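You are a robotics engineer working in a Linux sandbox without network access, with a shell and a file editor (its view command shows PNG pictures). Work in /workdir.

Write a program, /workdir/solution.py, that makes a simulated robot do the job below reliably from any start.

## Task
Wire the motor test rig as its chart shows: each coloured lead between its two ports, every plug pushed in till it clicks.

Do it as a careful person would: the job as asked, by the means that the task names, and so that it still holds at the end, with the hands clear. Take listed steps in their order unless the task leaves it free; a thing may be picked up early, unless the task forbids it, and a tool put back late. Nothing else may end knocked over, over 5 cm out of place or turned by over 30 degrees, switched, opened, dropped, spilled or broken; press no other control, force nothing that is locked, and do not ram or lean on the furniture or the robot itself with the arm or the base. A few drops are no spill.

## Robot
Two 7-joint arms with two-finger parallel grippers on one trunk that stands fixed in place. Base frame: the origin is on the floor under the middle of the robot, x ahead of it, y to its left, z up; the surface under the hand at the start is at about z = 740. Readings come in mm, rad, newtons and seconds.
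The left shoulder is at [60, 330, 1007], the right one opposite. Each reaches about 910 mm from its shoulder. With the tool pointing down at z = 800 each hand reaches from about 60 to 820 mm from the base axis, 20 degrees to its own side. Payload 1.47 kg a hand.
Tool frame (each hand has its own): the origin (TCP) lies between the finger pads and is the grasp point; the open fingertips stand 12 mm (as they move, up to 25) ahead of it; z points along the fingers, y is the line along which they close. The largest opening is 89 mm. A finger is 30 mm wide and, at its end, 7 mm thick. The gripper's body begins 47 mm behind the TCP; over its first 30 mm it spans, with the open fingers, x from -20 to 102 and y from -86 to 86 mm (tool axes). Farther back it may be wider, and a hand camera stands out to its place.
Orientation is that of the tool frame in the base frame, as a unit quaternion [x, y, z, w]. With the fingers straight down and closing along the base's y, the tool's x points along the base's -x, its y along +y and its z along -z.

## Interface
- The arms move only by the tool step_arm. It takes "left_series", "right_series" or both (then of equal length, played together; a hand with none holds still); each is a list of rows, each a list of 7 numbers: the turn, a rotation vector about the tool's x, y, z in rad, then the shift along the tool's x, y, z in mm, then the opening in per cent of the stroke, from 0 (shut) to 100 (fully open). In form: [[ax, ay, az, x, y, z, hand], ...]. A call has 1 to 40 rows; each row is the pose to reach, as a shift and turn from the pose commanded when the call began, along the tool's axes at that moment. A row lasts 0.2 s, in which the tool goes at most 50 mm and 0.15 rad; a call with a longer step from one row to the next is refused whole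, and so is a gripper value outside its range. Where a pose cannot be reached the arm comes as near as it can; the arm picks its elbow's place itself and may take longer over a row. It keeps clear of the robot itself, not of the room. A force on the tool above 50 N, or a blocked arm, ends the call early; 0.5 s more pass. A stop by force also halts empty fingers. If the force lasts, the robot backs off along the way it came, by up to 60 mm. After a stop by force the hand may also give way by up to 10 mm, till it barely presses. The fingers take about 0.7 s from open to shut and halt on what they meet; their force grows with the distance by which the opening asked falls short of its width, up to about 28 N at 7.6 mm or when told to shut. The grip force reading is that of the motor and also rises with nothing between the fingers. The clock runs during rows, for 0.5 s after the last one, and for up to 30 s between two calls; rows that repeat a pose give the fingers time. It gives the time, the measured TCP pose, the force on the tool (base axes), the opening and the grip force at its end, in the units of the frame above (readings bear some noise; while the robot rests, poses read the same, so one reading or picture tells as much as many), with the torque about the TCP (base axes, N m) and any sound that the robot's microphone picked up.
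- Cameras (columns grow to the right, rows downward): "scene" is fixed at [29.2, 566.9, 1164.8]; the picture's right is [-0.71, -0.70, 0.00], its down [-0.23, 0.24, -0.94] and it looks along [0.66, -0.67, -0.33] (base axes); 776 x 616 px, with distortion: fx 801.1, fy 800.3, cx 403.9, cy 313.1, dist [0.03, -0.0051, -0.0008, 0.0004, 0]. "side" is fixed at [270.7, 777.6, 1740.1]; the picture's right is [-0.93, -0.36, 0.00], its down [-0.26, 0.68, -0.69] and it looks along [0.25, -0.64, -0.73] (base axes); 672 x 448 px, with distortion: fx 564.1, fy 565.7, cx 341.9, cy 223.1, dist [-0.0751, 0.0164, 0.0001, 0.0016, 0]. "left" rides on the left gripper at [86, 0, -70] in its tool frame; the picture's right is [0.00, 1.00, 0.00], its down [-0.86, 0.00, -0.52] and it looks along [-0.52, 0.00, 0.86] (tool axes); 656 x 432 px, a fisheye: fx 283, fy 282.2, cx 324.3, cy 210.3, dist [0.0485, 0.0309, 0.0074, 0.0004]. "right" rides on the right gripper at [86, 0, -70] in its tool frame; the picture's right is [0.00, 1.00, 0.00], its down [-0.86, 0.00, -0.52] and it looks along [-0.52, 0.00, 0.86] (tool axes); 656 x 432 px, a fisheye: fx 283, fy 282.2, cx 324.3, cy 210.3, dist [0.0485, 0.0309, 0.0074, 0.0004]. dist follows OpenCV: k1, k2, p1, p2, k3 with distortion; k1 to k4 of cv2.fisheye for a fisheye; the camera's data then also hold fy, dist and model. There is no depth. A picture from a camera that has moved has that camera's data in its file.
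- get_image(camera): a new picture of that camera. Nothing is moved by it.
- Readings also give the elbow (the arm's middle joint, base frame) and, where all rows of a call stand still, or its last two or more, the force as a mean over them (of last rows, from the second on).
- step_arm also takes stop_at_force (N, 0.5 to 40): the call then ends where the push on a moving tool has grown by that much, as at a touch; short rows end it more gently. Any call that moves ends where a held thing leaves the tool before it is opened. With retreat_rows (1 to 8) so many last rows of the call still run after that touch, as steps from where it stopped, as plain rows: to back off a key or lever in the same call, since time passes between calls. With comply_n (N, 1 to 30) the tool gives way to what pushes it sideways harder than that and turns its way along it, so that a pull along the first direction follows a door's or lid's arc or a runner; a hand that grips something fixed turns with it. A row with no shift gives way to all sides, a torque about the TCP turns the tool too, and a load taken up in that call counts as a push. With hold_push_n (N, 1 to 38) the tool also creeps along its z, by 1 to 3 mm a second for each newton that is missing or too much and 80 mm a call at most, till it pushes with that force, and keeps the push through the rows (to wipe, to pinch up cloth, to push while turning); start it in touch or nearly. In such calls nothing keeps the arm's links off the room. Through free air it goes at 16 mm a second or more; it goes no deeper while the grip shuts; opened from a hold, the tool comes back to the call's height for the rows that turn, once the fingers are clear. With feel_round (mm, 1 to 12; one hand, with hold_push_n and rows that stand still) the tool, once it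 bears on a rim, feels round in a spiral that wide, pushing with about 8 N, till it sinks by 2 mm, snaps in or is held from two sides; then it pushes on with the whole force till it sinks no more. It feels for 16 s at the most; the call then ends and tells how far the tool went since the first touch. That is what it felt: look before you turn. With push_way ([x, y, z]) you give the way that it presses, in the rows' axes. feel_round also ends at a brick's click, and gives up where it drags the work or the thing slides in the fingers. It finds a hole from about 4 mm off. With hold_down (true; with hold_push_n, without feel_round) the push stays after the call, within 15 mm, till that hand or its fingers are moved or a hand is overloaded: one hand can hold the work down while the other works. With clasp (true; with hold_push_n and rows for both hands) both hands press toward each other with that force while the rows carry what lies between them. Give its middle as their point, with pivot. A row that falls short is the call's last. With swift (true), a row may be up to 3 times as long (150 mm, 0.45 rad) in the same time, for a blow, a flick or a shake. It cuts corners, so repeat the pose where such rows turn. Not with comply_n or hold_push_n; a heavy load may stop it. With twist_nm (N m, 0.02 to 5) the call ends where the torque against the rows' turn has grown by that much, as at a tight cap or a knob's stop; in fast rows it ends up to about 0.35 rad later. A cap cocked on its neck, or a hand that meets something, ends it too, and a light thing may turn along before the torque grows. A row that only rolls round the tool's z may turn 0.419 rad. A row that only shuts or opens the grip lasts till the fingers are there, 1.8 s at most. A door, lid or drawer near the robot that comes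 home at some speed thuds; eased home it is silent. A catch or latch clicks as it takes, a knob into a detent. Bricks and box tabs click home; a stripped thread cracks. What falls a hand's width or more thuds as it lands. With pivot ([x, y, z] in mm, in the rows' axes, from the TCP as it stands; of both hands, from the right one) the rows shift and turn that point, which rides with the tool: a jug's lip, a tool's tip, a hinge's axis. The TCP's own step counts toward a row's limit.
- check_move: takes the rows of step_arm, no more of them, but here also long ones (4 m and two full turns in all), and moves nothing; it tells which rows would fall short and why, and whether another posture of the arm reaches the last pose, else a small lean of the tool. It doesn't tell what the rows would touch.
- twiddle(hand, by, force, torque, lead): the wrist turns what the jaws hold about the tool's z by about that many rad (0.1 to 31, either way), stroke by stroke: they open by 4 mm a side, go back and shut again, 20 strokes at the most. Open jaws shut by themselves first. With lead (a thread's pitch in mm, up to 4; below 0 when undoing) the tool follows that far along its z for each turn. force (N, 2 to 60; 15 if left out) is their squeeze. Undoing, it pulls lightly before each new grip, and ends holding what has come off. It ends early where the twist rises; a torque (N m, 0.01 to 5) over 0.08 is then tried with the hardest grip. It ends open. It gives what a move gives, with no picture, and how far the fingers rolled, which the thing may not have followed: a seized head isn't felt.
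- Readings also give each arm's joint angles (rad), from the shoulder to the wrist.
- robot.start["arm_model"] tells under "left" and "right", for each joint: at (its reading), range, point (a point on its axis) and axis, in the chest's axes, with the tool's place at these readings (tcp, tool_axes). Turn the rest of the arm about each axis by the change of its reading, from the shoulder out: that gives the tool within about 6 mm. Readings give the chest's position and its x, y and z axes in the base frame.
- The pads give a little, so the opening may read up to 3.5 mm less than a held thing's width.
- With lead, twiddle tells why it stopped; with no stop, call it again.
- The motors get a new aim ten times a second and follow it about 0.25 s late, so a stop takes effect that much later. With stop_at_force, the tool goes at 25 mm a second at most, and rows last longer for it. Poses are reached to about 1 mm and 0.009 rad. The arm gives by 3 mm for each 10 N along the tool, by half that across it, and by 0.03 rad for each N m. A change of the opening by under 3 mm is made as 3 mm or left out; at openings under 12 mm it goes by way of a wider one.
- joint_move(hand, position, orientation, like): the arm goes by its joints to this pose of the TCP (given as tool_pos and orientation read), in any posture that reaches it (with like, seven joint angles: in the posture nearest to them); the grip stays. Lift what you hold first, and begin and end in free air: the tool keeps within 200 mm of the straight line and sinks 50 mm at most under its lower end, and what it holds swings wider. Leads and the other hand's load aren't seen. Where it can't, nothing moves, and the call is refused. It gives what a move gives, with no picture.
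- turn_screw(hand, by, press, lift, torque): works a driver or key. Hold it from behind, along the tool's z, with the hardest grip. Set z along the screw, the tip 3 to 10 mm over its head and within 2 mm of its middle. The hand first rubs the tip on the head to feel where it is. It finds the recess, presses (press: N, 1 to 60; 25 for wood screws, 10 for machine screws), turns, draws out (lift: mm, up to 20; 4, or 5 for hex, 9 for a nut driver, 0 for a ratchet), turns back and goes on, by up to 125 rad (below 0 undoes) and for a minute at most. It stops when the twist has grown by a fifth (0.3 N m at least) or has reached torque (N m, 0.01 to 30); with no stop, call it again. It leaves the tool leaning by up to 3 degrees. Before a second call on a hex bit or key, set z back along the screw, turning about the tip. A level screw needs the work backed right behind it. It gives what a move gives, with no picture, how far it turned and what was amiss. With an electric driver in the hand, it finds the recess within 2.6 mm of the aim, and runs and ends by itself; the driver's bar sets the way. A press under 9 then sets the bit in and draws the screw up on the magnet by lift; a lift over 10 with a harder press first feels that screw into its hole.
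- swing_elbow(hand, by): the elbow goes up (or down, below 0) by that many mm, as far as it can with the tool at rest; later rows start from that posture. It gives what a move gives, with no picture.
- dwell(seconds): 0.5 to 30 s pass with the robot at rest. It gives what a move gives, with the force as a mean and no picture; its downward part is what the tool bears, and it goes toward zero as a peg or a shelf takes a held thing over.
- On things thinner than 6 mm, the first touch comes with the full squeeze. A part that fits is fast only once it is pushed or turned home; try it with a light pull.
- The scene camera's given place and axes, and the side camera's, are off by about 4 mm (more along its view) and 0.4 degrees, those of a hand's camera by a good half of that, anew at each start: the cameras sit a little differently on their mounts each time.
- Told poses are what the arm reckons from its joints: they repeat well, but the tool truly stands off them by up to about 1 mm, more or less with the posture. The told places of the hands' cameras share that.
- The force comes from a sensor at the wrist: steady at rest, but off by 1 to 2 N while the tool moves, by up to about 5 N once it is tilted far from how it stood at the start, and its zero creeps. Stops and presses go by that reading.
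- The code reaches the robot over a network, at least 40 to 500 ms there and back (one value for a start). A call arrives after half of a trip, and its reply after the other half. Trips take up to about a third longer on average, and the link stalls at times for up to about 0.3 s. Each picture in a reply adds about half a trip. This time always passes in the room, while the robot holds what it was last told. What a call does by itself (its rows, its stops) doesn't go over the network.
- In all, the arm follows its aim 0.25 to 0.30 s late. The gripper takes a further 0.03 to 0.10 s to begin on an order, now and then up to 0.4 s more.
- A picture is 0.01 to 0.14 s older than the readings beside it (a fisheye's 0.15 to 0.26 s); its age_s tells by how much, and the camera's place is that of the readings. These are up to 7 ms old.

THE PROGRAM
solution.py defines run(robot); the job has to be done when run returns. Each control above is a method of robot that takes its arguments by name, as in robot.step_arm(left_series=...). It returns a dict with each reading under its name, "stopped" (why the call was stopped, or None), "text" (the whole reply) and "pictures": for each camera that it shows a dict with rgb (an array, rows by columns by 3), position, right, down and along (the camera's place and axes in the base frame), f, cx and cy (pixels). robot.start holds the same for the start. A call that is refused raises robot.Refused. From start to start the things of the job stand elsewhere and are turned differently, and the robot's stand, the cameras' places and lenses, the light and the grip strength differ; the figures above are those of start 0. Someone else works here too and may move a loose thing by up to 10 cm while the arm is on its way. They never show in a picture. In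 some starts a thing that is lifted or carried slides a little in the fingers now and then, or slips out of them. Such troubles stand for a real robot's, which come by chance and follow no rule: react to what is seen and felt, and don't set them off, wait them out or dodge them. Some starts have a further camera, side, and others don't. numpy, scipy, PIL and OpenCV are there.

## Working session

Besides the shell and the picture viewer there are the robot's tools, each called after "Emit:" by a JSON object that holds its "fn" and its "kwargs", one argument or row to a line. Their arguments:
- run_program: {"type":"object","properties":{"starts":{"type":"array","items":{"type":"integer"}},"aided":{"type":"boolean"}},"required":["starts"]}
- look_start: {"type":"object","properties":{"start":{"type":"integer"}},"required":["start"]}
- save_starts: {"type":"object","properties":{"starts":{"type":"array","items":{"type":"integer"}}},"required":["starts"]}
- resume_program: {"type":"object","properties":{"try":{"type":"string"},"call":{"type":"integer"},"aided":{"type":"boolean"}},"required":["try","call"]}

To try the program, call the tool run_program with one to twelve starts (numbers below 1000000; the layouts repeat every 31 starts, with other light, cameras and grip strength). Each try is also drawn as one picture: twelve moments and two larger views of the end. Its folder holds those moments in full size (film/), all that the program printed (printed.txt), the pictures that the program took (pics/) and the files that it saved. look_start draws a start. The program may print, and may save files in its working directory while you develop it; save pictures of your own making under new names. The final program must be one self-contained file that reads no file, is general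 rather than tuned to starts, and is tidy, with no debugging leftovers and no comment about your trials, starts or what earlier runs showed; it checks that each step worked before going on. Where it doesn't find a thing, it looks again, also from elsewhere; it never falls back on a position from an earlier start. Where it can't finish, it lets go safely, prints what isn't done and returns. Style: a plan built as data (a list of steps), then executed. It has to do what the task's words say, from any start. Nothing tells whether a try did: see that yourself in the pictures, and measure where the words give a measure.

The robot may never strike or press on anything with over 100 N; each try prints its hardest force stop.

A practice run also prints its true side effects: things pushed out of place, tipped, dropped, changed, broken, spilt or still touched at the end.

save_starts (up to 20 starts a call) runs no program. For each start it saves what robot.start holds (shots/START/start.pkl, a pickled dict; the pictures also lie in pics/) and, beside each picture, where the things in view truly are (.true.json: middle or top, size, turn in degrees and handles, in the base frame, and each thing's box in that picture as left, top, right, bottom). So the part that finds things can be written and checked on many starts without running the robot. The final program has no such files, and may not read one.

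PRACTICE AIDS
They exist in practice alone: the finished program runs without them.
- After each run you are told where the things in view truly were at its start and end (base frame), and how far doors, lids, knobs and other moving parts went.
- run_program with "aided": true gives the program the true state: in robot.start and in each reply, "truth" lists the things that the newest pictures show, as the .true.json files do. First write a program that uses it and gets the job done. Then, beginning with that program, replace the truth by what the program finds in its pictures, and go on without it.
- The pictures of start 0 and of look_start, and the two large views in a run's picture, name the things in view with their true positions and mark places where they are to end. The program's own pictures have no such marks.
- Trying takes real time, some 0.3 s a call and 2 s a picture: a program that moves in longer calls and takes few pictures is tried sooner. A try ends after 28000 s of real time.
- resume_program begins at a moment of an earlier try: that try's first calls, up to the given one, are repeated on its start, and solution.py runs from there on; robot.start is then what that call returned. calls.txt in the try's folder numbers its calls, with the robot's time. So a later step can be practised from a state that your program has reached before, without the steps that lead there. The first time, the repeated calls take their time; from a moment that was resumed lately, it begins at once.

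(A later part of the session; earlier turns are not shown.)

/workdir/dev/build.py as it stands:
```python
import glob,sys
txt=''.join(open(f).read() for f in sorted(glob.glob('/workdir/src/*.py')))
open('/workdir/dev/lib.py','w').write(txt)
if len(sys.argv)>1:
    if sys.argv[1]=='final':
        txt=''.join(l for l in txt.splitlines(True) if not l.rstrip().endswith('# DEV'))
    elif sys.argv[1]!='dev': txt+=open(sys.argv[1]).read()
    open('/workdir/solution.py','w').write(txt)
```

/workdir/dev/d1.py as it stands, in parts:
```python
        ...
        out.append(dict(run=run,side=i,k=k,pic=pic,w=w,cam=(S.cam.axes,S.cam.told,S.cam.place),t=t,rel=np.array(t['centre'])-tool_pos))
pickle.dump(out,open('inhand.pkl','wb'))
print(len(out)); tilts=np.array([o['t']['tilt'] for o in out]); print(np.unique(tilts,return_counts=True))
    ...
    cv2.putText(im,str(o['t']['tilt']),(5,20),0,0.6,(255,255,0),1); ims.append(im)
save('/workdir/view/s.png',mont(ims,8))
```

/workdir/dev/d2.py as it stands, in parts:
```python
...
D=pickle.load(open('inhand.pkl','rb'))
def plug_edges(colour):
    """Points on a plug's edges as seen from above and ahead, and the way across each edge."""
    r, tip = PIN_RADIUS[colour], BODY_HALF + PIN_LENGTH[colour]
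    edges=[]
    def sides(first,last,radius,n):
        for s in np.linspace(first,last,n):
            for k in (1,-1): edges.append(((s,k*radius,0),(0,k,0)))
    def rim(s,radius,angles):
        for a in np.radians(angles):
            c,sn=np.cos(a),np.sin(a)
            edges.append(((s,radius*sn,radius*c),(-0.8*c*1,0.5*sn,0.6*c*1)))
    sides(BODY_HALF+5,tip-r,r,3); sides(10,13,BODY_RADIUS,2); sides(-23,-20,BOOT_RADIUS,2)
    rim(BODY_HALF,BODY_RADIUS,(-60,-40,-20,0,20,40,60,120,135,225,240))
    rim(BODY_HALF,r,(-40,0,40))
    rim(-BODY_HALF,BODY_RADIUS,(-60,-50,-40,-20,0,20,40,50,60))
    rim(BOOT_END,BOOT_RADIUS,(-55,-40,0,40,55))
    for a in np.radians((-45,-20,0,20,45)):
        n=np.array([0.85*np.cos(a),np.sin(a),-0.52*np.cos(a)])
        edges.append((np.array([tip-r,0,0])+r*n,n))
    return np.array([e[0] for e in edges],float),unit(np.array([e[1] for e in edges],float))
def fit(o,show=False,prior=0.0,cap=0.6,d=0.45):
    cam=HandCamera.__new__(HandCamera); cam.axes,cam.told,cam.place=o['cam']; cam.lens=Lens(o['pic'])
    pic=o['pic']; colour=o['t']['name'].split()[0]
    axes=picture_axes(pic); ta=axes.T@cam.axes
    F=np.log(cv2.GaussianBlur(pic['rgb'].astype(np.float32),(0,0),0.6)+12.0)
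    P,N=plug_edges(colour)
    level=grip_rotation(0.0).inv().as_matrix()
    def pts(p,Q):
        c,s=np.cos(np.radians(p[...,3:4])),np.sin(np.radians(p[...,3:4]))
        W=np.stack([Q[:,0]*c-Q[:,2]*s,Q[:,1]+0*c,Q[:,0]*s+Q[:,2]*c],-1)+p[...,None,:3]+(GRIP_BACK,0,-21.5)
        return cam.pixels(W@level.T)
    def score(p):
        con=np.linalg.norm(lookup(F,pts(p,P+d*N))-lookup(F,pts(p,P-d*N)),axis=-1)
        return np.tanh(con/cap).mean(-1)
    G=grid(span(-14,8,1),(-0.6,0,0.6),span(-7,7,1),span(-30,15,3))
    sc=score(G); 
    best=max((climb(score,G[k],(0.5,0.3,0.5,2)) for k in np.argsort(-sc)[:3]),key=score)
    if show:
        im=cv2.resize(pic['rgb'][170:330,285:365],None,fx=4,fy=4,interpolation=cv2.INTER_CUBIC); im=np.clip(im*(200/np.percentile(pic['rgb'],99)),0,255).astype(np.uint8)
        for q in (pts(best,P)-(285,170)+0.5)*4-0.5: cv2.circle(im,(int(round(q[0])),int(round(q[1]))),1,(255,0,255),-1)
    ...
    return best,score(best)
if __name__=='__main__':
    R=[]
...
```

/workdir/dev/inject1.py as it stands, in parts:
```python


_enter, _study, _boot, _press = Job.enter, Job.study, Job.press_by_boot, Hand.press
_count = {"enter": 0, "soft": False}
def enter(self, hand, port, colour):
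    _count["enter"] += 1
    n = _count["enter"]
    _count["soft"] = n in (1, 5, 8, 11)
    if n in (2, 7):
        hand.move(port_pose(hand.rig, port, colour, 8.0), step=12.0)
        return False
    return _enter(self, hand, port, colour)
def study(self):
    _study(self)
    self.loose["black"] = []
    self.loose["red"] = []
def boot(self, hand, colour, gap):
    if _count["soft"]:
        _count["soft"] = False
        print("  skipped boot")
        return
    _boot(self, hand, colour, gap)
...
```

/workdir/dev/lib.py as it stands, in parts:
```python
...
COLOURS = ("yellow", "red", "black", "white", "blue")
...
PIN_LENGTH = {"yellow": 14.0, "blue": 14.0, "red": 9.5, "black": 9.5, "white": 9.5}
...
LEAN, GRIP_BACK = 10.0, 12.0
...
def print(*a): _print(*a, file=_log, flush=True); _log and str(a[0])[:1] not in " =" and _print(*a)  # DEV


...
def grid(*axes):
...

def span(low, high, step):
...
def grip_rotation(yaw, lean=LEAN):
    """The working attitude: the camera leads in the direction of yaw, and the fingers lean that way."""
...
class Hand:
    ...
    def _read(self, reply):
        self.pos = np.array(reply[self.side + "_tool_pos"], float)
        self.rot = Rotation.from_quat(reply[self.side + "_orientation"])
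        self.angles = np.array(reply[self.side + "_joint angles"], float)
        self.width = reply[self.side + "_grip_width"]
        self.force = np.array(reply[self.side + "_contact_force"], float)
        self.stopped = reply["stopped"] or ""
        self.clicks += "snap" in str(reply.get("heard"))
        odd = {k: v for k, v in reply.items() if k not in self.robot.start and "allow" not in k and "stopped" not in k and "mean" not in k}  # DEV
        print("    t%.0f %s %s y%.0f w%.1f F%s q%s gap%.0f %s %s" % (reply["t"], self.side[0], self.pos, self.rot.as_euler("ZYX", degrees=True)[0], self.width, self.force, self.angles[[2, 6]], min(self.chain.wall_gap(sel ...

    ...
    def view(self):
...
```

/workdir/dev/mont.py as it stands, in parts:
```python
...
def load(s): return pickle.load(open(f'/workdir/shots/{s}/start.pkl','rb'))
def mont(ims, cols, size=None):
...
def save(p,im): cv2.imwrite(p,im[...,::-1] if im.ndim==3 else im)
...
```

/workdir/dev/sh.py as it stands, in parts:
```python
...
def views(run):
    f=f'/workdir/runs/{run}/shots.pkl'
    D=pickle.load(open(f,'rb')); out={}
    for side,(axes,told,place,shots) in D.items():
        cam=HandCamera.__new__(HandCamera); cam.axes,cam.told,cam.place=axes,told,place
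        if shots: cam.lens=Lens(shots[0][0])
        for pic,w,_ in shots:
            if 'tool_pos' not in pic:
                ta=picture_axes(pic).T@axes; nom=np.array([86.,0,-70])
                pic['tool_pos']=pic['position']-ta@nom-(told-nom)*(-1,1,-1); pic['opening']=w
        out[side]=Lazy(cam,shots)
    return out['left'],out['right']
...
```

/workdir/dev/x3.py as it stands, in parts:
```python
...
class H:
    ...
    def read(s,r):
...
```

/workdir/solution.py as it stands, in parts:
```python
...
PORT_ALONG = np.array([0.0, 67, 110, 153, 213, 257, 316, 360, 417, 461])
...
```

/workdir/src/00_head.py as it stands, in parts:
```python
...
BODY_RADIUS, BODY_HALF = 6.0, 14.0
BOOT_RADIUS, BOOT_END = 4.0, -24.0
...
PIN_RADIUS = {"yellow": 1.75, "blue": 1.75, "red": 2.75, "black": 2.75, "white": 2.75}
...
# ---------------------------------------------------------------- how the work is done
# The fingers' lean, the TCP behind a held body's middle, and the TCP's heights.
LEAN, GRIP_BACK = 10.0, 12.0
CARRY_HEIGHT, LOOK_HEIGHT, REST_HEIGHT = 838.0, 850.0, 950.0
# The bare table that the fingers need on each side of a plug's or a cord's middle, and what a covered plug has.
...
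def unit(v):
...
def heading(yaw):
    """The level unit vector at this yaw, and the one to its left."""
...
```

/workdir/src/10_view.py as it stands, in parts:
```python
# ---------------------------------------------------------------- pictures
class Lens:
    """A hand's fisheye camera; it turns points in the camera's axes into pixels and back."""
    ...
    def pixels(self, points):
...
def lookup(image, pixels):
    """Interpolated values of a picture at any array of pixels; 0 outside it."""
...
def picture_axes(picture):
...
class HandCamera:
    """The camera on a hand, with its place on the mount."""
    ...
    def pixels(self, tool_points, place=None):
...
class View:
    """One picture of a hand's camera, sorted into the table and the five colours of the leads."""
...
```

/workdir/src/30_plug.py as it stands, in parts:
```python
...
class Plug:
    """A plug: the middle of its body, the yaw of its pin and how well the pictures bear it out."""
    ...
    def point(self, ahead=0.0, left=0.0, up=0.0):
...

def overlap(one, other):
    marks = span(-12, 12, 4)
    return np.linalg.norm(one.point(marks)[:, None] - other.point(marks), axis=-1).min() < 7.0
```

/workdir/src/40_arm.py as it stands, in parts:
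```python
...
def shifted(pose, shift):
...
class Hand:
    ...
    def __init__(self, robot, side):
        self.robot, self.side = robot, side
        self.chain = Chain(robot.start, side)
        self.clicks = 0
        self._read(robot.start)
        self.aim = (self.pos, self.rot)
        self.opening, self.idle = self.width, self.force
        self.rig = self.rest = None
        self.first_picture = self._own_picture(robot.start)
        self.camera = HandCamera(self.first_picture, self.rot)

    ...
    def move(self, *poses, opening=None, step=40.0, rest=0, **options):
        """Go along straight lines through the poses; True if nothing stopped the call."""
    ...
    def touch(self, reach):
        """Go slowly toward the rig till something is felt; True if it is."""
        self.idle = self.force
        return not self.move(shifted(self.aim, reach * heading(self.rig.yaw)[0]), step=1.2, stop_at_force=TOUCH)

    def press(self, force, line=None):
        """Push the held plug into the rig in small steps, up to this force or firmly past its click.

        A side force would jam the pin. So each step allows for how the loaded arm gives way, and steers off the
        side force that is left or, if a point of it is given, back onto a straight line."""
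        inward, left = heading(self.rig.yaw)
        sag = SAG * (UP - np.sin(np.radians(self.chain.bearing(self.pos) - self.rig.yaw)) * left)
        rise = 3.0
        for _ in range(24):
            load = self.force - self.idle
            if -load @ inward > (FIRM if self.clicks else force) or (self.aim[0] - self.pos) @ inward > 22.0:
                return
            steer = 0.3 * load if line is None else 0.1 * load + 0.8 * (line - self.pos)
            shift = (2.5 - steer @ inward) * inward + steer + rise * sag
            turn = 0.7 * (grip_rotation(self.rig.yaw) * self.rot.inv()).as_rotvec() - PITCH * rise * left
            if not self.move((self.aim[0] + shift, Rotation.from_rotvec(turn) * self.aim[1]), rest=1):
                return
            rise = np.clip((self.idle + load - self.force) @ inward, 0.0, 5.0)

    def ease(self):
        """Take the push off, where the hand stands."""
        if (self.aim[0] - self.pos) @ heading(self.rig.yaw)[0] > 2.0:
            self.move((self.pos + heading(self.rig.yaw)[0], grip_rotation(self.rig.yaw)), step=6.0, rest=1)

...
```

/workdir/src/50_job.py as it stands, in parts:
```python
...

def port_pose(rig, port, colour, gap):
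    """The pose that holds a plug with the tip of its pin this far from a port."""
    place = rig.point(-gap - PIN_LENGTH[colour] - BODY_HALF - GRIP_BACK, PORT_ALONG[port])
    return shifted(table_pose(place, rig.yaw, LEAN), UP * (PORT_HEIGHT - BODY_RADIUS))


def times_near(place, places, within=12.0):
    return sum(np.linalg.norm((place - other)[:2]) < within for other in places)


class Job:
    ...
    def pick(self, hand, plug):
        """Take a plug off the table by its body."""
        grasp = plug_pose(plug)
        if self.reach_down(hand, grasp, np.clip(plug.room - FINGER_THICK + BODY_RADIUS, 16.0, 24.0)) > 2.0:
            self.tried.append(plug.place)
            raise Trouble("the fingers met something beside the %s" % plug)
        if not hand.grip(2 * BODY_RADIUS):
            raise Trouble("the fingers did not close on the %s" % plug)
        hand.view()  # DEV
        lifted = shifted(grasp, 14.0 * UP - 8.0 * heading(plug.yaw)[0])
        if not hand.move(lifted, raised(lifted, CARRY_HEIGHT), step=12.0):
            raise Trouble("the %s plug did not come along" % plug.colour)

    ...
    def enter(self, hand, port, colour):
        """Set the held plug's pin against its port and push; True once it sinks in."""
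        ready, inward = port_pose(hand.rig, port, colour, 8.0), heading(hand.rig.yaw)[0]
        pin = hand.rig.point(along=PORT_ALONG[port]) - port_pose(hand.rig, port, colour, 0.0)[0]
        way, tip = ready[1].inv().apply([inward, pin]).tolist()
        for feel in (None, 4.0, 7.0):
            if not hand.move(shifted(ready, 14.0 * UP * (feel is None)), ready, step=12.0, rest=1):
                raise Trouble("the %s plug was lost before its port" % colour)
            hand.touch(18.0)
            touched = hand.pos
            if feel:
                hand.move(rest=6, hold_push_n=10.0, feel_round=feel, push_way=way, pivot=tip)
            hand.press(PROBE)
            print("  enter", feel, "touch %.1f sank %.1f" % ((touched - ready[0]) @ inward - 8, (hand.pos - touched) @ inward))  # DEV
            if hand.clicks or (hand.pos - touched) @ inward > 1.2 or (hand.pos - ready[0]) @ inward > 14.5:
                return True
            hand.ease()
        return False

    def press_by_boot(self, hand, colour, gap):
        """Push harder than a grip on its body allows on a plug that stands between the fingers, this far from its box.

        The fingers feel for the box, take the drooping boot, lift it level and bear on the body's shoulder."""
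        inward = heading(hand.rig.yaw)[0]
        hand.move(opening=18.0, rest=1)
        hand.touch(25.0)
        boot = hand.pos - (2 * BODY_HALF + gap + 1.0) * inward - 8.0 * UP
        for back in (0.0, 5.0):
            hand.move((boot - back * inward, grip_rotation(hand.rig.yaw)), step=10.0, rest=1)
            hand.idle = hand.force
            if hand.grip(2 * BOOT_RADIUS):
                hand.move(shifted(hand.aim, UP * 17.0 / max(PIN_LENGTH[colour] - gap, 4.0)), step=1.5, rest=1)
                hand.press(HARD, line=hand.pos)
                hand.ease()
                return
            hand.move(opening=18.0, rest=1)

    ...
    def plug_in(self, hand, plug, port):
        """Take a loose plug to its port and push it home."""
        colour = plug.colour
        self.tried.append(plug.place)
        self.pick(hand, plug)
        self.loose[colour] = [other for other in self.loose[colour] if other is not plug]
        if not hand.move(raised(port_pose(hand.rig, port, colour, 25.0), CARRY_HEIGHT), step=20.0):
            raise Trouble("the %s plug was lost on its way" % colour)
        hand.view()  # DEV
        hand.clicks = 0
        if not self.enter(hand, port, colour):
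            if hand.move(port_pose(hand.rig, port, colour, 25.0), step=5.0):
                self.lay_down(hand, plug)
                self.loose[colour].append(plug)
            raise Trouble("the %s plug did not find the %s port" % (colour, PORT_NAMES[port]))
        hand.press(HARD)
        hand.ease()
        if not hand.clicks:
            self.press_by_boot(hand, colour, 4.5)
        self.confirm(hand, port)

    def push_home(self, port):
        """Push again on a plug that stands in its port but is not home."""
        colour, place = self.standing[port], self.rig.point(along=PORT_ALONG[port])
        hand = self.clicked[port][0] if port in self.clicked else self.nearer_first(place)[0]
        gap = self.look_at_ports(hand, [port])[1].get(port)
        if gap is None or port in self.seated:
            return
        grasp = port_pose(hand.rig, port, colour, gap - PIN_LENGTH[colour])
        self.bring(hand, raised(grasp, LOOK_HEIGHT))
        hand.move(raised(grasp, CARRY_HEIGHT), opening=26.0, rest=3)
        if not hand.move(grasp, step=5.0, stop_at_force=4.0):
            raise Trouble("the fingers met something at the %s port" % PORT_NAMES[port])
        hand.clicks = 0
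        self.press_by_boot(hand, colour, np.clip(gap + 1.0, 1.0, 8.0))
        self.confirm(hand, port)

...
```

```bash
cd /workdir/dev; cat > d3.py <<'EOF'
from sh import *
from builtins import print
import sys,time
from d2 import D,plug_edges
def fit(o,zb,cap,d,kc,mode,dark):
    cam=HandCamera.__new__(HandCamera); cam.axes,cam.told,cam.place=o['cam']; cam.lens=Lens(o['pic'])
    pic=o['pic']; colour=o['t']['name'].split()[0]
    rgb=cv2.GaussianBlur(pic['rgb'].astype(np.float32),(0,0),0.6)
    rgb=rgb/np.median(rgb[120:200,250:400].reshape(-1,3),0)
    F=np.sqrt(rgb+0.05) if mode=='sqrt' else np.log(rgb+0.15)/2 if mode=='log' else np.minimum(rgb,2)/2
    lum=F.mean(-1,keepdims=True); F=np.ascontiguousarray(lum+kc*(F-lum),np.float32)
    P,N=plug_edges(colour)
    level=grip_rotation(0.0).inv().as_matrix()
    def pts(p,Q):
        c,s=np.cos(np.radians(p[...,2:3])),np.sin(np.radians(p[...,2:3]))
        W=np.stack([Q[:,0]*c-Q[:,2]*s+p[...,0:1],Q[:,1]+p[...,1:2],Q[:,0]*s+Q[:,2]*c+14*abs(s)+6*(c-1)],-1)+(GRIP_BACK,0,-21.5+zb)
        return cam.pixels(W@level.T)
    def score(p):
        con=np.linalg.norm(lookup(F,pts(p,P+d*N))-lookup(F,pts(p,P-d*N)),axis=-1)
        return np.tanh(con/cap).mean(-1)
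    G=grid(span(-14,8,0.5),span(-0.6,0.6,0.3),span(-30,10,1))
    sc=score(G); k=sc.argmax()
    return G[k],sc[k]-sc[abs(G[:,2]-G[k,2])>6].max()
from multiprocessing import Pool
def test(a):
    R=[]
    for o in D[::3]+[o for o in D if o['t']['tilt']<84]:
        p,s=fit(o,*a); colour=o['t']['name'].split()[0]
        ta=picture_axes(o['pic']).T@o['cam'][0]; rel=grip_rotation(0.0).apply(ta.T@o['rel'])
        tr=rel-(GRIP_BACK+(2.25 if PIN_LENGTH[colour]>10 else 0),0,-21.5)
        R.append((COLOURS.index(colour),*p,s,*tr,o['t']['tilt']-90))
    R=np.array(R); e=np.c_[R[:,1]-R[:,5],R[:,3]-R[:,8]]
    return f"{a} x {np.median(e[:,0]):.1f} sd {e[:,0].std():.1f} pitch med {[float(np.median(e[R[:,0]==c,1])) for c in range(5)]} sd {e[:-8,1].std():.1f} {e[:-8,1].min()} {e[:-8,1].max()} last {e[-8:,1]} margin {R[-8:,4].min():.3f} {R[:-8,4].min():.3f}"
if __name__=='__main__':
  A=[(zb,cap,0.5,kc,mode,0) for mode in ('sqrt','lin','log') for zb in (-4,-2) for cap in (0.25,0.5) for kc in (2.5,5)]
  with Pool(2) as p:
    for r in p.imap(test,A): print(r,flush=True)
EOF
python d3.py
```

```text
(-4, 0.25, 0.5, 2.5, 'sqrt', 0) x -0.8 sd 0.6 pitch med [0.0, 1.0, 2.0, 0.0, 0.0] sd 1.7 -3.0 5.0 last [ 2.  0.  5. -1.  1.  2. -1.  3.] margin 0.030 0.008
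(-4, 0.25, 0.5, 5, 'sqrt', 0) x -0.7 sd 0.6 pitch med [1.0, 2.0, 0.0, 0.0, 0.0] sd 1.5 -3.0 4.0 last [ 2.  0.  5. -1.  1.  2.  0.  3.] margin 0.022 0.015
(-4, 0.5, 0.5, 2.5, 'sqrt', 0) x -0.8 sd 0.6 pitch med [1.0, 1.5, 2.0, 0.0, 0.5] sd 1.4 -1.0 4.0 last [ 2.  0.  4.  1.  1.  2. -1.  2.] margin 0.018 0.020
(-4, 0.5, 0.5, 5, 'sqrt', 0) x -0.8 sd 0.6 pitch med [1.0, 2.0, 1.0, 0.0, 1.0] sd 1.4 -1.0 5.0 last [2. 0. 5. 1. 1. 2. 0. 2.] margin 0.044 0.030
(-2, 0.25, 0.5, 2.5, 'sqrt', 0) x 0.6 sd 0.6 pitch med [3.0, 2.5, 4.0, 2.0, 2.0] sd 1.7 0.0 6.0 last [ 4.  2. 12.  2.  3.  0.  2.  1.] margin 0.003 0.016
(-2, 0.25, 0.5, 5, 'sqrt', 0) x 0.6 sd 0.6 pitch med [3.0, 3.0, 3.0, 2.0, 3.0] sd 1.5 0.0 6.0 last [4. 2. 8. 2. 4. 0. 2. 1.] margin 0.036 0.012
(-2, 0.5, 0.5, 2.5, 'sqrt', 0) x 0.6 sd 0.6 pitch med [4.0, 4.0, 5.0, 2.0, 3.0] sd 1.5 0.0 6.0 last [ 4.  1. 10.  4.  4.  3.  2.  2.] margin 0.029 0.023
(-2, 0.5, 0.5, 5, 'sqrt', 0) x 0.6 sd 0.6 pitch med [3.0, 3.0, 5.0, 2.0, 3.0] sd 1.4 0.0 6.0 last [ 4.  2. 10.  4.  4.  3.  2.  1.] margin 0.047 0.019
(-4, 0.25, 0.5, 2.5, 'lin', 0) x -0.8 sd 0.6 pitch med [0.0, 0.0, 1.0, 0.0, 0.0] sd 1.6 -3.0 5.0 last [ 2.  0.  4. -1.  1.  2. -1. -1.] margin 0.045 0.017
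(-4, 0.25, 0.5, 5, 'lin', 0) x -0.8 sd 0.6 pitch med [0.0, 0.5, 0.0, 0.0, 0.0] sd 1.5 -3.0 5.0 last [ 3.  0.  4.  0.  2.  0.  0. -1.] margin 0.039 0.022
(-4, 0.5, 0.5, 2.5, 'lin', 0) x -0.8 sd 0.6 pitch med [0.0, 0.0, 1.0, 0.0, 0.0] sd 1.3 -2.0 4.0 last [ 2.  0.  4.  1.  1.  2. -1. -1.] margin 0.035 0.032
(-4, 0.5, 0.5, 5, 'lin', 0) x -0.8 sd 0.6 pitch med [0.0, 0.0, 1.0, 0.0, 0.0] sd 1.2 -2.0 4.0 last [ 2.  0.  4.  0.  1.  0.  0. -1.] margin 0.044 0.034
(-2, 0.25, 0.5, 2.5, 'lin', 0) x 0.6 sd 0.6 pitch med [1.0, 2.0, 4.0, 1.5, 2.0] sd 1.6 0.0 6.0 last [4. 2. 5. 2. 3. 0. 1. 1.] margin 0.015 0.006
(-2, 0.25, 0.5, 5, 'lin', 0) x 0.6 sd 0.6 pitch med [2.0, 2.0, 3.0, 2.0, 2.0] sd 1.5 0.0 6.0 last [4. 2. 8. 2. 4. 3. 2. 0.] margin 0.043 0.013
(-2, 0.5, 0.5, 2.5, 'lin', 0) x 0.6 sd 0.6 pitch med [2.0, 2.0, 4.0, 2.0, 2.0] sd 1.7 0.0 6.0 last [ 4.  1. 10.  2.  3.  2.  2.  1.] margin 0.040 0.017
(-2, 0.5, 0.5, 5, 'lin', 0) x 0.6 sd 0.6 pitch med [2.0, 2.0, 4.0, 2.0, 2.0] sd 1.6 0.0 6.0 last [4. 2. 6. 2. 4. 2. 2. 3.] margin 0.029 0.020
(-4, 0.25, 0.5, 2.5, 'log', 0) x -0.8 sd 0.6 pitch med [0.0, 1.0, 2.0, 0.0, 0.0] sd 1.7 -2.0 5.0 last [ 2.  0.  3. -1.  1.  2. -1.  3.] margin 0.013 0.008
(-4, 0.25, 0.5, 5, 'log', 0) x -0.6 sd 0.6 pitch med [1.0, 2.0, 1.0, -1.0, 0.0] sd 1.8 -2.0 5.0 last [ 2.  0.  5. -1.  1.  3. -2.  3.] margin 0.021 0.010
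(-4, 0.5, 0.5, 2.5, 'log', 0) x -0.7 sd 1.0 pitch med [2.0, 3.0, 3.0, 1.0, 1.0] sd 2.0 -1.0 13.0 last [ 2.  0.  9. 13. 10.  2.  7.  2.] margin 0.001 0.001
(-4, 0.5, 0.5, 5, 'log', 0) x -0.6 sd 0.6 pitch med [2.0, 3.0, 2.0, 0.0, 1.5] sd 1.6 -1.0 5.0 last [2. 0. 5. 2. 2. 2. 3. 0.] margin 0.009 0.009
(-2, 0.25, 0.5, 2.5, 'log', 0) x 0.6 sd 0.6 pitch med [3.0, 4.0, 4.0, 1.0, 2.0] sd 1.7 0.0 6.0 last [ 4.  1. 12.  2.  3.  0.  2.  1.] margin 0.005 0.004
(-2, 0.25, 0.5, 5, 'log', 0) x 0.6 sd 0.6 pitch med [3.0, 4.0, 4.0, 1.0, 3.0] sd 1.6 0.0 6.0 last [4. 1. 6. 2. 4. 0. 0. 1.] margin 0.014 0.004
(-2, 0.5, 0.5, 2.5, 'log', 0) x 0.6 sd 0.7 pitch med [4.0, 5.0, 5.0, 2.0, 4.5] sd 1.7 0.0 8.0 last [ 4.  1. 10.  4.  4.  3.  8.  4.] margin 0.002 0.002
(-2, 0.5, 0.5, 5, 'log', 0) x 0.6 sd 0.6 pitch med [4.0, 4.5, 5.0, 2.0, 5.0] sd 1.6 0.0 6.0 last [ 4.  1. 12.  4.  4.  3.  2.  2.] margin 0.019 0.020
```

```bash
cd /workdir; cat > dev/ed.py <<'EOF'
def edit(p,pairs):
    p='/workdir/'+p; s=open(p).read()
    for a,b in pairs:
        if isinstance(a,tuple):
            assert s.count(a[0])==1,(p,s.count(a[0]),a[0])
            i=s.index(a[0]); s=s[:i]+b+s[s.index(a[1],i):]
        else:
            assert s.count(a)==1,(p,s.count(a),a)
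            s=s.replace(a,b)
    open(p,'w').write(s)
EOF
cd dev; python - <<'EOF'
from ed import edit
edit('src/00_head.py',[
('''# The fingers' lean, the TCP behind a held body's middle, and the TCP's heights.
LEAN, GRIP_BACK = 10.0, 12.0
''','''# The fingers' lean, how far a held body's middle lies ahead of the TCP and below it, and the TCP's heights.
LEAN, GRIP_BACK, GRIP_DROP = 10.0, 12.0, 21.5
'''),
])
edit('src/30_plug.py',[
('''def overlap(one, other):''','''def plug_edges(colour):
    """Points on the edges that a plug shows from above and ahead, and the way across the edge at each."""
    radius, tip = PIN_RADIUS[colour], BODY_HALF + PIN_LENGTH[colour]
    edges = []
    for ahead, size, turns in ((BODY_HALF, BODY_RADIUS, (7, 20, 40, 60, 120, 135)), (BODY_HALF, radius, (15, 40)),
                               (-BODY_HALF, BODY_RADIUS, (7, 20, 40, 50, 60)), (BOOT_END, BOOT_RADIUS, (15, 40, 55))):
        edges += [(ahead, size * s, size * c, -0.8 * c, 0.5 * s, 0.6 * c) for c, s, _ in (heading(turn)[0] for turn in turns)]
    for size, places in ((radius, np.linspace(BODY_HALF + 5, tip - radius, 3)), (BODY_RADIUS, (10, 13)), (BOOT_RADIUS, (-23, -20))):
        edges += [(ahead, size, 0, 0, 1, 0) for ahead in places]
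    for c, s, _ in (heading(turn)[0] for turn in (7, 20, 45)):
        edges.append((tip - radius + 0.85 * radius * c, radius * s, -0.5 * radius * c, 0.85 * c, s, -0.5 * c))
    edges = np.vstack([edges, np.multiply(edges, (1, -1, 1, 1, -1, 1))])
    return edges[:, :3], unit(edges[:, 3:])


def held_place(ahead, droop):
    """How far a held body's middle lies ahead of the TCP and above it, if its nose was tipped down on the table."""
    tilt = np.radians(droop)
    return GRIP_BACK + ahead, -GRIP_DROP + BODY_HALF * abs(np.sin(tilt)) - BODY_RADIUS * (1 - np.cos(tilt))


def find_hold(view, tcp, yaw, colour):
    """How much farther ahead than planned a plug sits between the fingers, and how far its nose is tipped down."""
    grey = np.minimum(view.ratio, 2.0).mean(-1, keepdims=True)
    vivid = grey + 5.0 * (np.minimum(view.ratio, 2.0) - grey)
    points, across = plug_edges(colour)
    ahead, left, droop = grid(span(-14, 8, 0.5), span(-0.6, 0.6, 0.3), span(-8, 30, 1)).T[..., None]
    (x, z), cosine, sine = held_place(ahead, droop), np.cos(np.radians(droop)), np.sin(np.radians(droop))
    # The edges of a plug's round ends blur inward, so that it looks farther from the camera than it is.
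    x, z = x - 0.8, z - 4.0
    sides = []
    for u, v, w in ((points + 0.5 * across).T, (points - 0.5 * across).T):
        places = Plug(colour, tcp, yaw).point(x + u * cosine + w * sine, left + v, z + w * cosine - u * sine)
        sides.append(lookup(vivid, view.pixels(places)))
    best = np.tanh(np.linalg.norm(sides[0] - sides[1], axis=-1)).mean(-1).argmax()
    return ahead[best, 0], droop[best, 0]


def overlap(one, other):'''),
])
EOF
python build.py dev 2>/dev/null || (cd ..; python dev/build.py dev); cat > d6.py <<'EOF'
from sh import *
from builtins import print
import time
D=pickle.load(open('inhand.pkl','rb'))
R=[]
for o in D:
    cam=HandCamera.__new__(HandCamera); cam.axes,cam.told,cam.place=o['cam']; cam.lens=Lens(o['pic'])
    colour=o['t']['name'].split()[0]; v=View(cam,o['pic'])
    ta=picture_axes(o['pic']).T@o['cam'][0]; yaw=np.degrees(np.arctan2(ta[1,0],ta[0,0]))
    t=time.time(); a,d=find_hold(v,o['pic']['tool_pos'],yaw,colour); t=time.time()-t
    tr=o['rel']@heading(yaw)[0]-GRIP_BACK-(2.25 if PIN_LENGTH[colour]>10 else 0)
    R.append((COLOURS.index(colour),a,d,tr,90-o['t']['tilt']))
R=np.array(R); print(t)
for c in range(5):
    r=R[R[:,0]==c]; e=np.c_[r[:,1]-r[:,3],r[:,2]-r[:,4]]; print(COLOURS[c],len(r),e.mean(0),e.std(0),e.min(0),e.max(0))
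print(R[(R[:,2]>3)|(R[:,4]>3)|(abs(R[:,2]-R[:,4])>3)])
EOF
python d6.py
```

```text
0.10003256797790527
yellow 47 [-0.11 -0.21] [0.47 1.24] [-1.12 -5.  ] [0.94 2.  ]
red 46 [-0.17 -0.72] [0.53 1.28] [-1.02 -4.  ] [1.27 1.  ]
black 60 [-0.03 -1.58] [0.43 1.11] [-0.96 -3.  ] [0.81 1.  ]
white 60 [ 0.04 -0.42] [0.58 1.5 ] [-1.16 -6.  ] [1.77 1.  ]
blue 57 [ 0.21 -0.05] [0.51 1.03] [-0.84 -4.  ] [1.72 1.  ]
[[ 3.   -3.5   6.   -3.89  5.  ]
 [ 3.   -2.5   6.   -2.71  5.  ]
 [ 1.   -7.   -4.   -7.45  0.  ]
 [ 2.   -6.    2.   -6.35  4.  ]
 [ 0.   -5.5  -5.   -5.66  0.  ]
 [ 1.   -6.   -4.   -5.37  0.  ]
 [ 1.   -9.    4.   -8.63  4.  ]
 [ 4.   -6.5  -4.   -6.65  0.  ]
 [ 3.   -6.5   7.   -6.63  6.  ]
 [ 3.   -5.5  -4.   -5.2   0.  ]
 [ 1.   -8.   -4.   -8.86  0.  ]
 [ 3.   -8.5   6.   -7.43  9.  ]
 [ 3.   -8.5   2.   -7.67  4.  ]
 [ 1.   -4.    4.   -3.81  4.  ]
 [ 3.   -4.    4.   -3.49  3.  ]
 [ 0.   -3.5   4.   -3.45  3.  ]
 [ 2.    1.5   5.    1.36  4.  ]
 [ 3.   -2.    4.   -1.81  3.  ]
 [ 0.   -4.    4.   -4.02  3.  ]
 [ 3.   -2.5   5.   -2.45  4.  ]
 [ 0.   -4.5   4.   -4.2   4.  ]
 [ 3.   -3.    6.   -3.35  7.  ]
 [ 0.   -4.    4.   -4.08  4.  ]
 [ 3.    0.    1.   -1.77  7.  ]
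 [ 3.   -5.   18.   -4.11 19.  ]
 [ 3.   -5.5  19.   -4.34 21.  ]
 [ 3.   -3.5  23.   -4.09 23.  ]
 [ 3.   -3.5  17.   -3.05 18.  ]
 [ 3.   -4.   26.   -4.07 25.  ]]
```

```bash
cd /workdir/dev; python - <<'EOF'
from ed import edit
edit('src/40_arm.py',[
("self.opening, self.idle = self.width, self.force","self.opening, self.idle, self.level = self.width, self.force, self.rot"),
('''        self.idle = self.force
        return not self.move(shifted(self.aim, reach''','''        self.idle, self.level = self.force, self.aim[1]
        return not self.move(shifted(self.aim, reach'''),
("0.7 * (grip_rotation(self.rig.yaw) * self.rot.inv())","0.7 * (self.level * self.rot.inv())"),
("heading(self.rig.yaw)[0], grip_rotation(self.rig.yaw)), step=6.0","heading(self.rig.yaw)[0], self.level), step=6.0"),
])
edit('src/50_job.py',[
(('def port_pose(','def times_near('),'''def port_pose(rig, port, colour, gap, hold=(0.0, 0.0)):
    """The pose that holds a plug level, with the tip of its pin this far from a port."""
    ahead, above = held_place(*hold)
    middle = rig.point(-gap - PIN_LENGTH[colour] - BODY_HALF, PORT_ALONG[port])
    rot = grip_rotation(rig.yaw, LEAN + hold[1])
    return middle - (rot * grip_rotation(0.0).inv()).apply([ahead, 0.0, above]), rot


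'''),
(('''        ready, inward = port_pose(hand.rig, port, colour, 8.0)''','''        way, tip ='''),'''        ahead, droop = find_hold(hand.view(), hand.pos, hand.rig.yaw, colour)
        print("  hold", ahead, droop)  # DEV
        hold = ahead, droop * (droop > 3.5)
        ready, inward = port_pose(hand.rig, port, colour, 8.0, hold), heading(hand.rig.yaw)[0]
        pin = hand.rig.point(-8.0, PORT_ALONG[port]) - ready[0]
'''),
('''(hand.pos - touched) @ inward))  # DEV''','''(hand.pos - touched) @ inward), "off", (hand.pos - ready[0])[1:])  # DEV'''),
('''    def press_by_boot(self, hand, colour, gap):''','''    def press_by_boot(self, hand, port, colour, gap):'''),
('''        inward = heading(hand.rig.yaw)[0]
        hand.move(opening=18.0, rest=1)
        hand.touch(25.0)
''','''        inward, left = heading(hand.rig.yaw)
        beside = port_pose(hand.rig, port, colour, gap - PIN_LENGTH[colour])
        hand.move(opening=18.0, rest=1)
        hand.move(shifted(beside, left * ((hand.pos - beside[0]) @ left)), step=10.0)
        hand.touch(25.0)
'''),
('''        hand.view()  # DEV
        hand.clicks = 0
''','''        hand.clicks = 0
'''),
("self.press_by_boot(hand, colour, 4.5)","self.press_by_boot(hand, port, colour, 4.5)"),
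("self.press_by_boot(hand, colour, np.clip","self.press_by_boot(hand, port, colour, np.clip"),
('''            if hand.move(port_pose(hand.rig, port, colour, 25.0), step=5.0):
''','''            if hand.move(shifted(hand.aim, -20.0 * heading(hand.rig.yaw)[0]), step=5.0):
'''),
])
EOF
sed -i 's/def boot(self, hand, colour, gap)/def boot(self, hand, port, colour, gap)/; s/_boot(self, hand, colour, gap)/_boot(self, hand, port, colour, gap)/' inject1.py; cd ..; python dev/build.py dev; cat dev/inject1.py >> solution.py
```

```text
(no output)
```

Emit:
{"fn": "run_program", "kwargs": {
  "starts": [21,28],
  "aided": true
}}

```text
start 21: the program ran to its end; ended at 745 s after 518 calls; force stops 0; side effects: none; picture: runs/028_start21/film.png
truly, at the start (base frame, mm): yellow lead middle [496.0, 110.0, 744.0]; yellow plug middle [611.0, 134.0, 746.0], turned -86.0 degrees; yellow plug middle [595.0, 81.0, 747.0], turned -85.0 degrees; red lead middle [540.0, 271.0, 743.0]; red plug middle [649.0, 279.0, 746.0], turned -101.0 degrees; red plug middle [639.0, 224.0, 746.0], turned -101.0 degrees; black lead middle [513.0, -151.0, 743.0]; black plug middle [613.0, -105.0, 746.0], turned -80.0 degrees; black plug middle [623.0, -160.0, 746.0], turned -80.0 degrees; blue lead middle [511.0, -261.0, 743.0]; blue plug middle [608.0, -204.0, 746.0], turned -74.0 degrees; blue plug middle [623.0, -258.0, 746.0], turned -74.0 degrees; white lead middle [529.0, 34.0, 744.0]; white plug middle [633.0, 3.0, 746.0], turned -118.0 degrees; white plug middle [610.0, -40.0, 746.0], turned -123.0 degrees; saddle middle [512.0, 415.0, 769.0], turned -90.0 degrees
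truly, at the end (base frame, mm): yellow lead middle [598.0, 150.0, 761.0]; yellow plug middle [693.0, 205.0, 778.0], turned -90.0 degrees; yellow plug middle [693.0, 138.0, 778.0], turned -90.0 degrees; red lead middle [588.0, 47.0, 760.0]; red plug middle [691.0, 95.0, 778.0], turned -90.0 degrees; red plug middle [690.0, -8.0, 779.0], turned -90.0 degrees; black lead middle [594.0, -36.0, 759.0]; black plug middle [691.0, 52.0, 778.0], turned -90.0 degrees; black plug middle [691.0, -111.0, 778.0], turned -88.0 degrees; blue lead middle [587.0, -181.0, 759.0]; blue plug middle [693.0, -155.0, 778.0], turned -90.0 degrees; blue plug middle [692.0, -212.0, 778.0], turned -90.0 degrees; white lead middle [598.0, -152.0, 764.0]; white plug middle [691.0, -52.0, 778.0], turned -90.0 degrees; white plug middle [691.0, -255.0, 778.0], turned -91.0 degrees; saddle middle [512.0, 415.0, 769.0], turned -90.0 degrees
Trying again: the yellow plug did not click into the stop box OUT port
Trying again: the yellow plug did not find the speed controller STOP port
Trying again: the black plug did not click into the test motor DRIVE port
Trying again: the blue plug did not come along
Trying again: the blue plug did not find the rev counter PULSE port
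Trying again: the blue plug did not click into the rev counter PULSE port
Trying again: the red plug did not click into the supply MAIN port
All five leads are plugged in as the chart shows.

start 28: the program ran to its end; ended at 688 s after 420 calls; force stops 0; side effects: none; picture: runs/028_start28/film.png
truly, at the start (base frame, mm): yellow lead middle [554.0, 144.0, 744.0]; yellow plug middle [659.0, 107.0, 746.0], turned -122.0 degrees; yellow plug middle [628.0, 60.0, 746.0], turned -126.0 degrees; red lead middle [535.0, 212.0, 744.0]; red plug middle [647.0, 213.0, 746.0], turned -104.0 degrees; red plug middle [630.0, 169.0, 747.0], turned -95.0 degrees; black lead middle [500.0, -117.0, 744.0]; black plug middle [605.0, -144.0, 746.0], turned -122.0 degrees; black plug middle [580.0, -194.0, 746.0], turned -120.0 degrees; blue lead middle [476.0, -257.0, 743.0]; blue plug middle [587.0, -245.0, 746.0], turned -98.0 degrees; blue plug middle [579.0, -300.0, 746.0], turned -98.0 degrees; white lead middle [519.0, -60.0, 744.0]; white plug middle [606.0, -6.0, 746.0], turned -77.0 degrees; white plug middle [634.0, -53.0, 746.0], turned -77.0 degrees; saddle middle [512.0, 415.0, 769.0], turned -90.0 degrees
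truly, at the end (base frame, mm): yellow lead middle [587.0, 170.0, 760.0]; yellow plug middle [693.0, 205.0, 778.0], turned -90.0 degrees; yellow plug middle [693.0, 138.0, 778.0], turned -90.0 degrees; red lead middle [588.0, 46.0, 762.0]; red plug middle [691.0, 95.0, 778.0], turned -90.0 degrees; red plug middle [690.0, -8.0, 779.0], turned -90.0 degrees; black lead middle [601.0, -57.0, 768.0]; black plug middle [691.0, 52.0, 778.0], turned -89.0 degrees; black plug middle [691.0, -111.0, 778.0], turned -90.0 degrees; blue lead middle [587.0, -180.0, 759.0]; blue plug middle [693.0, -155.0, 778.0], turned -90.0 degrees; blue plug middle [693.0, -212.0, 778.0], turned -90.0 degrees; white lead middle [618.0, -149.0, 772.0]; white plug middle [691.0, -52.0, 778.0], turned 90.0 degrees; white plug middle [691.0, -256.0, 778.0], turned 90.0 degrees; saddle middle [512.0, 415.0, 769.0], turned -90.0 degrees
Trying again: the yellow plug did not find the speed controller STOP port
Trying again: the black plug did not click into the test motor DRIVE port
Trying again: the blue plug did not find the rev counter PULSE port
Trying again: the red plug did not click into the supply MAIN port
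All five leads are plugged in as the chart shows.
```

```bash
cd /workdir; for s in 21 28; do echo "#### $s"; grep -E "^(  enter|  hold|  tug|  skip|Trying|== wire)" runs/028_start$s/log.txt | cut -c1-110 | awk '/hold/{printf "%s ",$0; next}{print}'; done
```

```text
#### 21
== wire ['yellow']
  hold -0.5 0.0   enter None touch 1.8 sank 6.6 off [-0.1 -0.3]
  skipped boot
Trying again: the yellow plug did not click into the stop box OUT port
Trying again: the yellow plug did not find the speed controller STOP port
  tug at 40 open 14 move [-160.   70.] gap 32 pass 40 cost 73 to yellow plug at (448, 141, 746), yaw -24 m0.00
  tug at 16 open 14 move [60. 20.] gap 31 pass 40 cost -15 to yellow plug at (544, 135, 746), yaw -29 m0.00
  hold -1.5 6.0   enter None touch 2.8 sank 5.9 off [ 0.  -0.5]
== wire ['black']
  hold 0.0 -2.0   enter None touch 1.8 sank 7.8 off [-0.3 -0.1]
  hold -1.0 0.0   enter None touch -0.8 sank 3.8 off [0.6 0. ]
  skipped boot
Trying again: the black plug did not click into the test motor DRIVE port
== wire ['blue']
  hold -1.0 -1.0   enter None touch 3.0 sank 5.8 off [0.2 0. ]
Trying again: the blue plug did not come along
Trying again: the blue plug did not find the rev counter PULSE port
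  hold 0.0 0.0   enter None touch 0.6 sank 7.3 off [ 0.3 -0.2]
  skipped boot
Trying again: the blue plug did not click into the rev counter PULSE port
== wire ['white']
  hold 0.0 0.0   enter None touch 0.6 sank 3.7 off [ 0.2 -1. ]
  tug at 64 open 20 move [  0. -20.] gap 9 pass 30 cost 256 to white plug at (597, 65, 746), yaw 91 m0.00
  tug at 48 open 20 move [ 50. -80.] gap 27 pass 18 cost 48 to white plug at (602, -35, 746), yaw 110 m0.00
  hold -2.5 13.0   enter None touch -1.2 sank 9.3 off [0.2 0.4]
== wire ['red']
  hold -1.0 0.0   enter None touch 0.1 sank 3.1 off [ 0.  -0.5]
  skipped boot
Trying again: the red plug did not click into the supply MAIN port
  hold 0.0 -1.0   enter None touch 2.4 sank 6.8 off [-0.3 -0.1]
#### 28
== wire ['yellow']
  hold -0.5 0.0   enter None touch 5.5 sank 8.2 off [ 0.3 -0.4]
Trying again: the yellow plug did not find the speed controller STOP port
  hold -0.5 0.0   enter None touch 1.9 sank 7.6 off [ 0.2 -0.4]
== wire ['black']
  hold 0.0 -2.0   enter None touch 2.8 sank 3.0 off [-0.7 -1.2]
  hold 0.5 0.0   enter None touch 1.7 sank 2.6 off [-0.3 -0.5]
  skipped boot
Trying again: the black plug did not click into the test motor DRIVE port
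== wire ['blue']
  hold 0.5 -1.0   enter None touch 4.1 sank 6.0 off [-0.8 -0.3]
Trying again: the blue plug did not find the rev counter PULSE port
  hold 0.5 0.0   enter None touch 4.8 sank 9.9 off [-0.7 -0.1]
== wire ['white']
  hold -0.5 2.0   enter None touch 1.9 sank 3.2 off [-0.9  0. ]
  hold -1.5 5.0   enter None touch 0.7 sank 5.0 off [-0.5  0.2]
== wire ['red']
  tug at 144 open 18 move [-220.   10.] gap 37 pass 20 cost 664 to red plug at (435, 201, 746), yaw -3 m0.00
  hold -1.0 0.0   enter None touch 0.5 sank 2.8 off [0.2 0.2]
  skipped boot
Trying again: the red plug did not click into the supply MAIN port
  hold 1.0 -1.0   enter None touch 1.4 sank 8.1 off [-0.   0.2]
```

```bash
cd /workdir/dev; cat > d7.py <<'EOF'
from sh import *
ims=[]
for s in (0,9,11,21):
    st=load(s); side='left'
    p=dict(st['pictures'][side],tool_pos=np.array(st[side+'_tool_pos']),opening=88.8); cam=HandCamera(p,Rotation.from_quat(st[side+'_orientation'])); v=View(cam,p)
    xs,ys=span(0,800,2)[::-1],span(-600,600,2)[::-1]
    im=lookup(v.rgb,v.pixels(grid(xs,ys,[740]))).reshape(len(xs),len(ys),3).astype(np.uint8).copy()
    for x in (100,200,300): cv2.line(im,(0,(800-x)//2),(600,(800-x)//2),(255,0,255),1); cv2.putText(im,str(x),(5,(800-x)//2),0,0.4,(255,255,0),1)
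    ims.append(im[150:])
save('/workdir/view/s.png',mont(ims,2))
EOF
python d7.py
```

```text
(no output)
```

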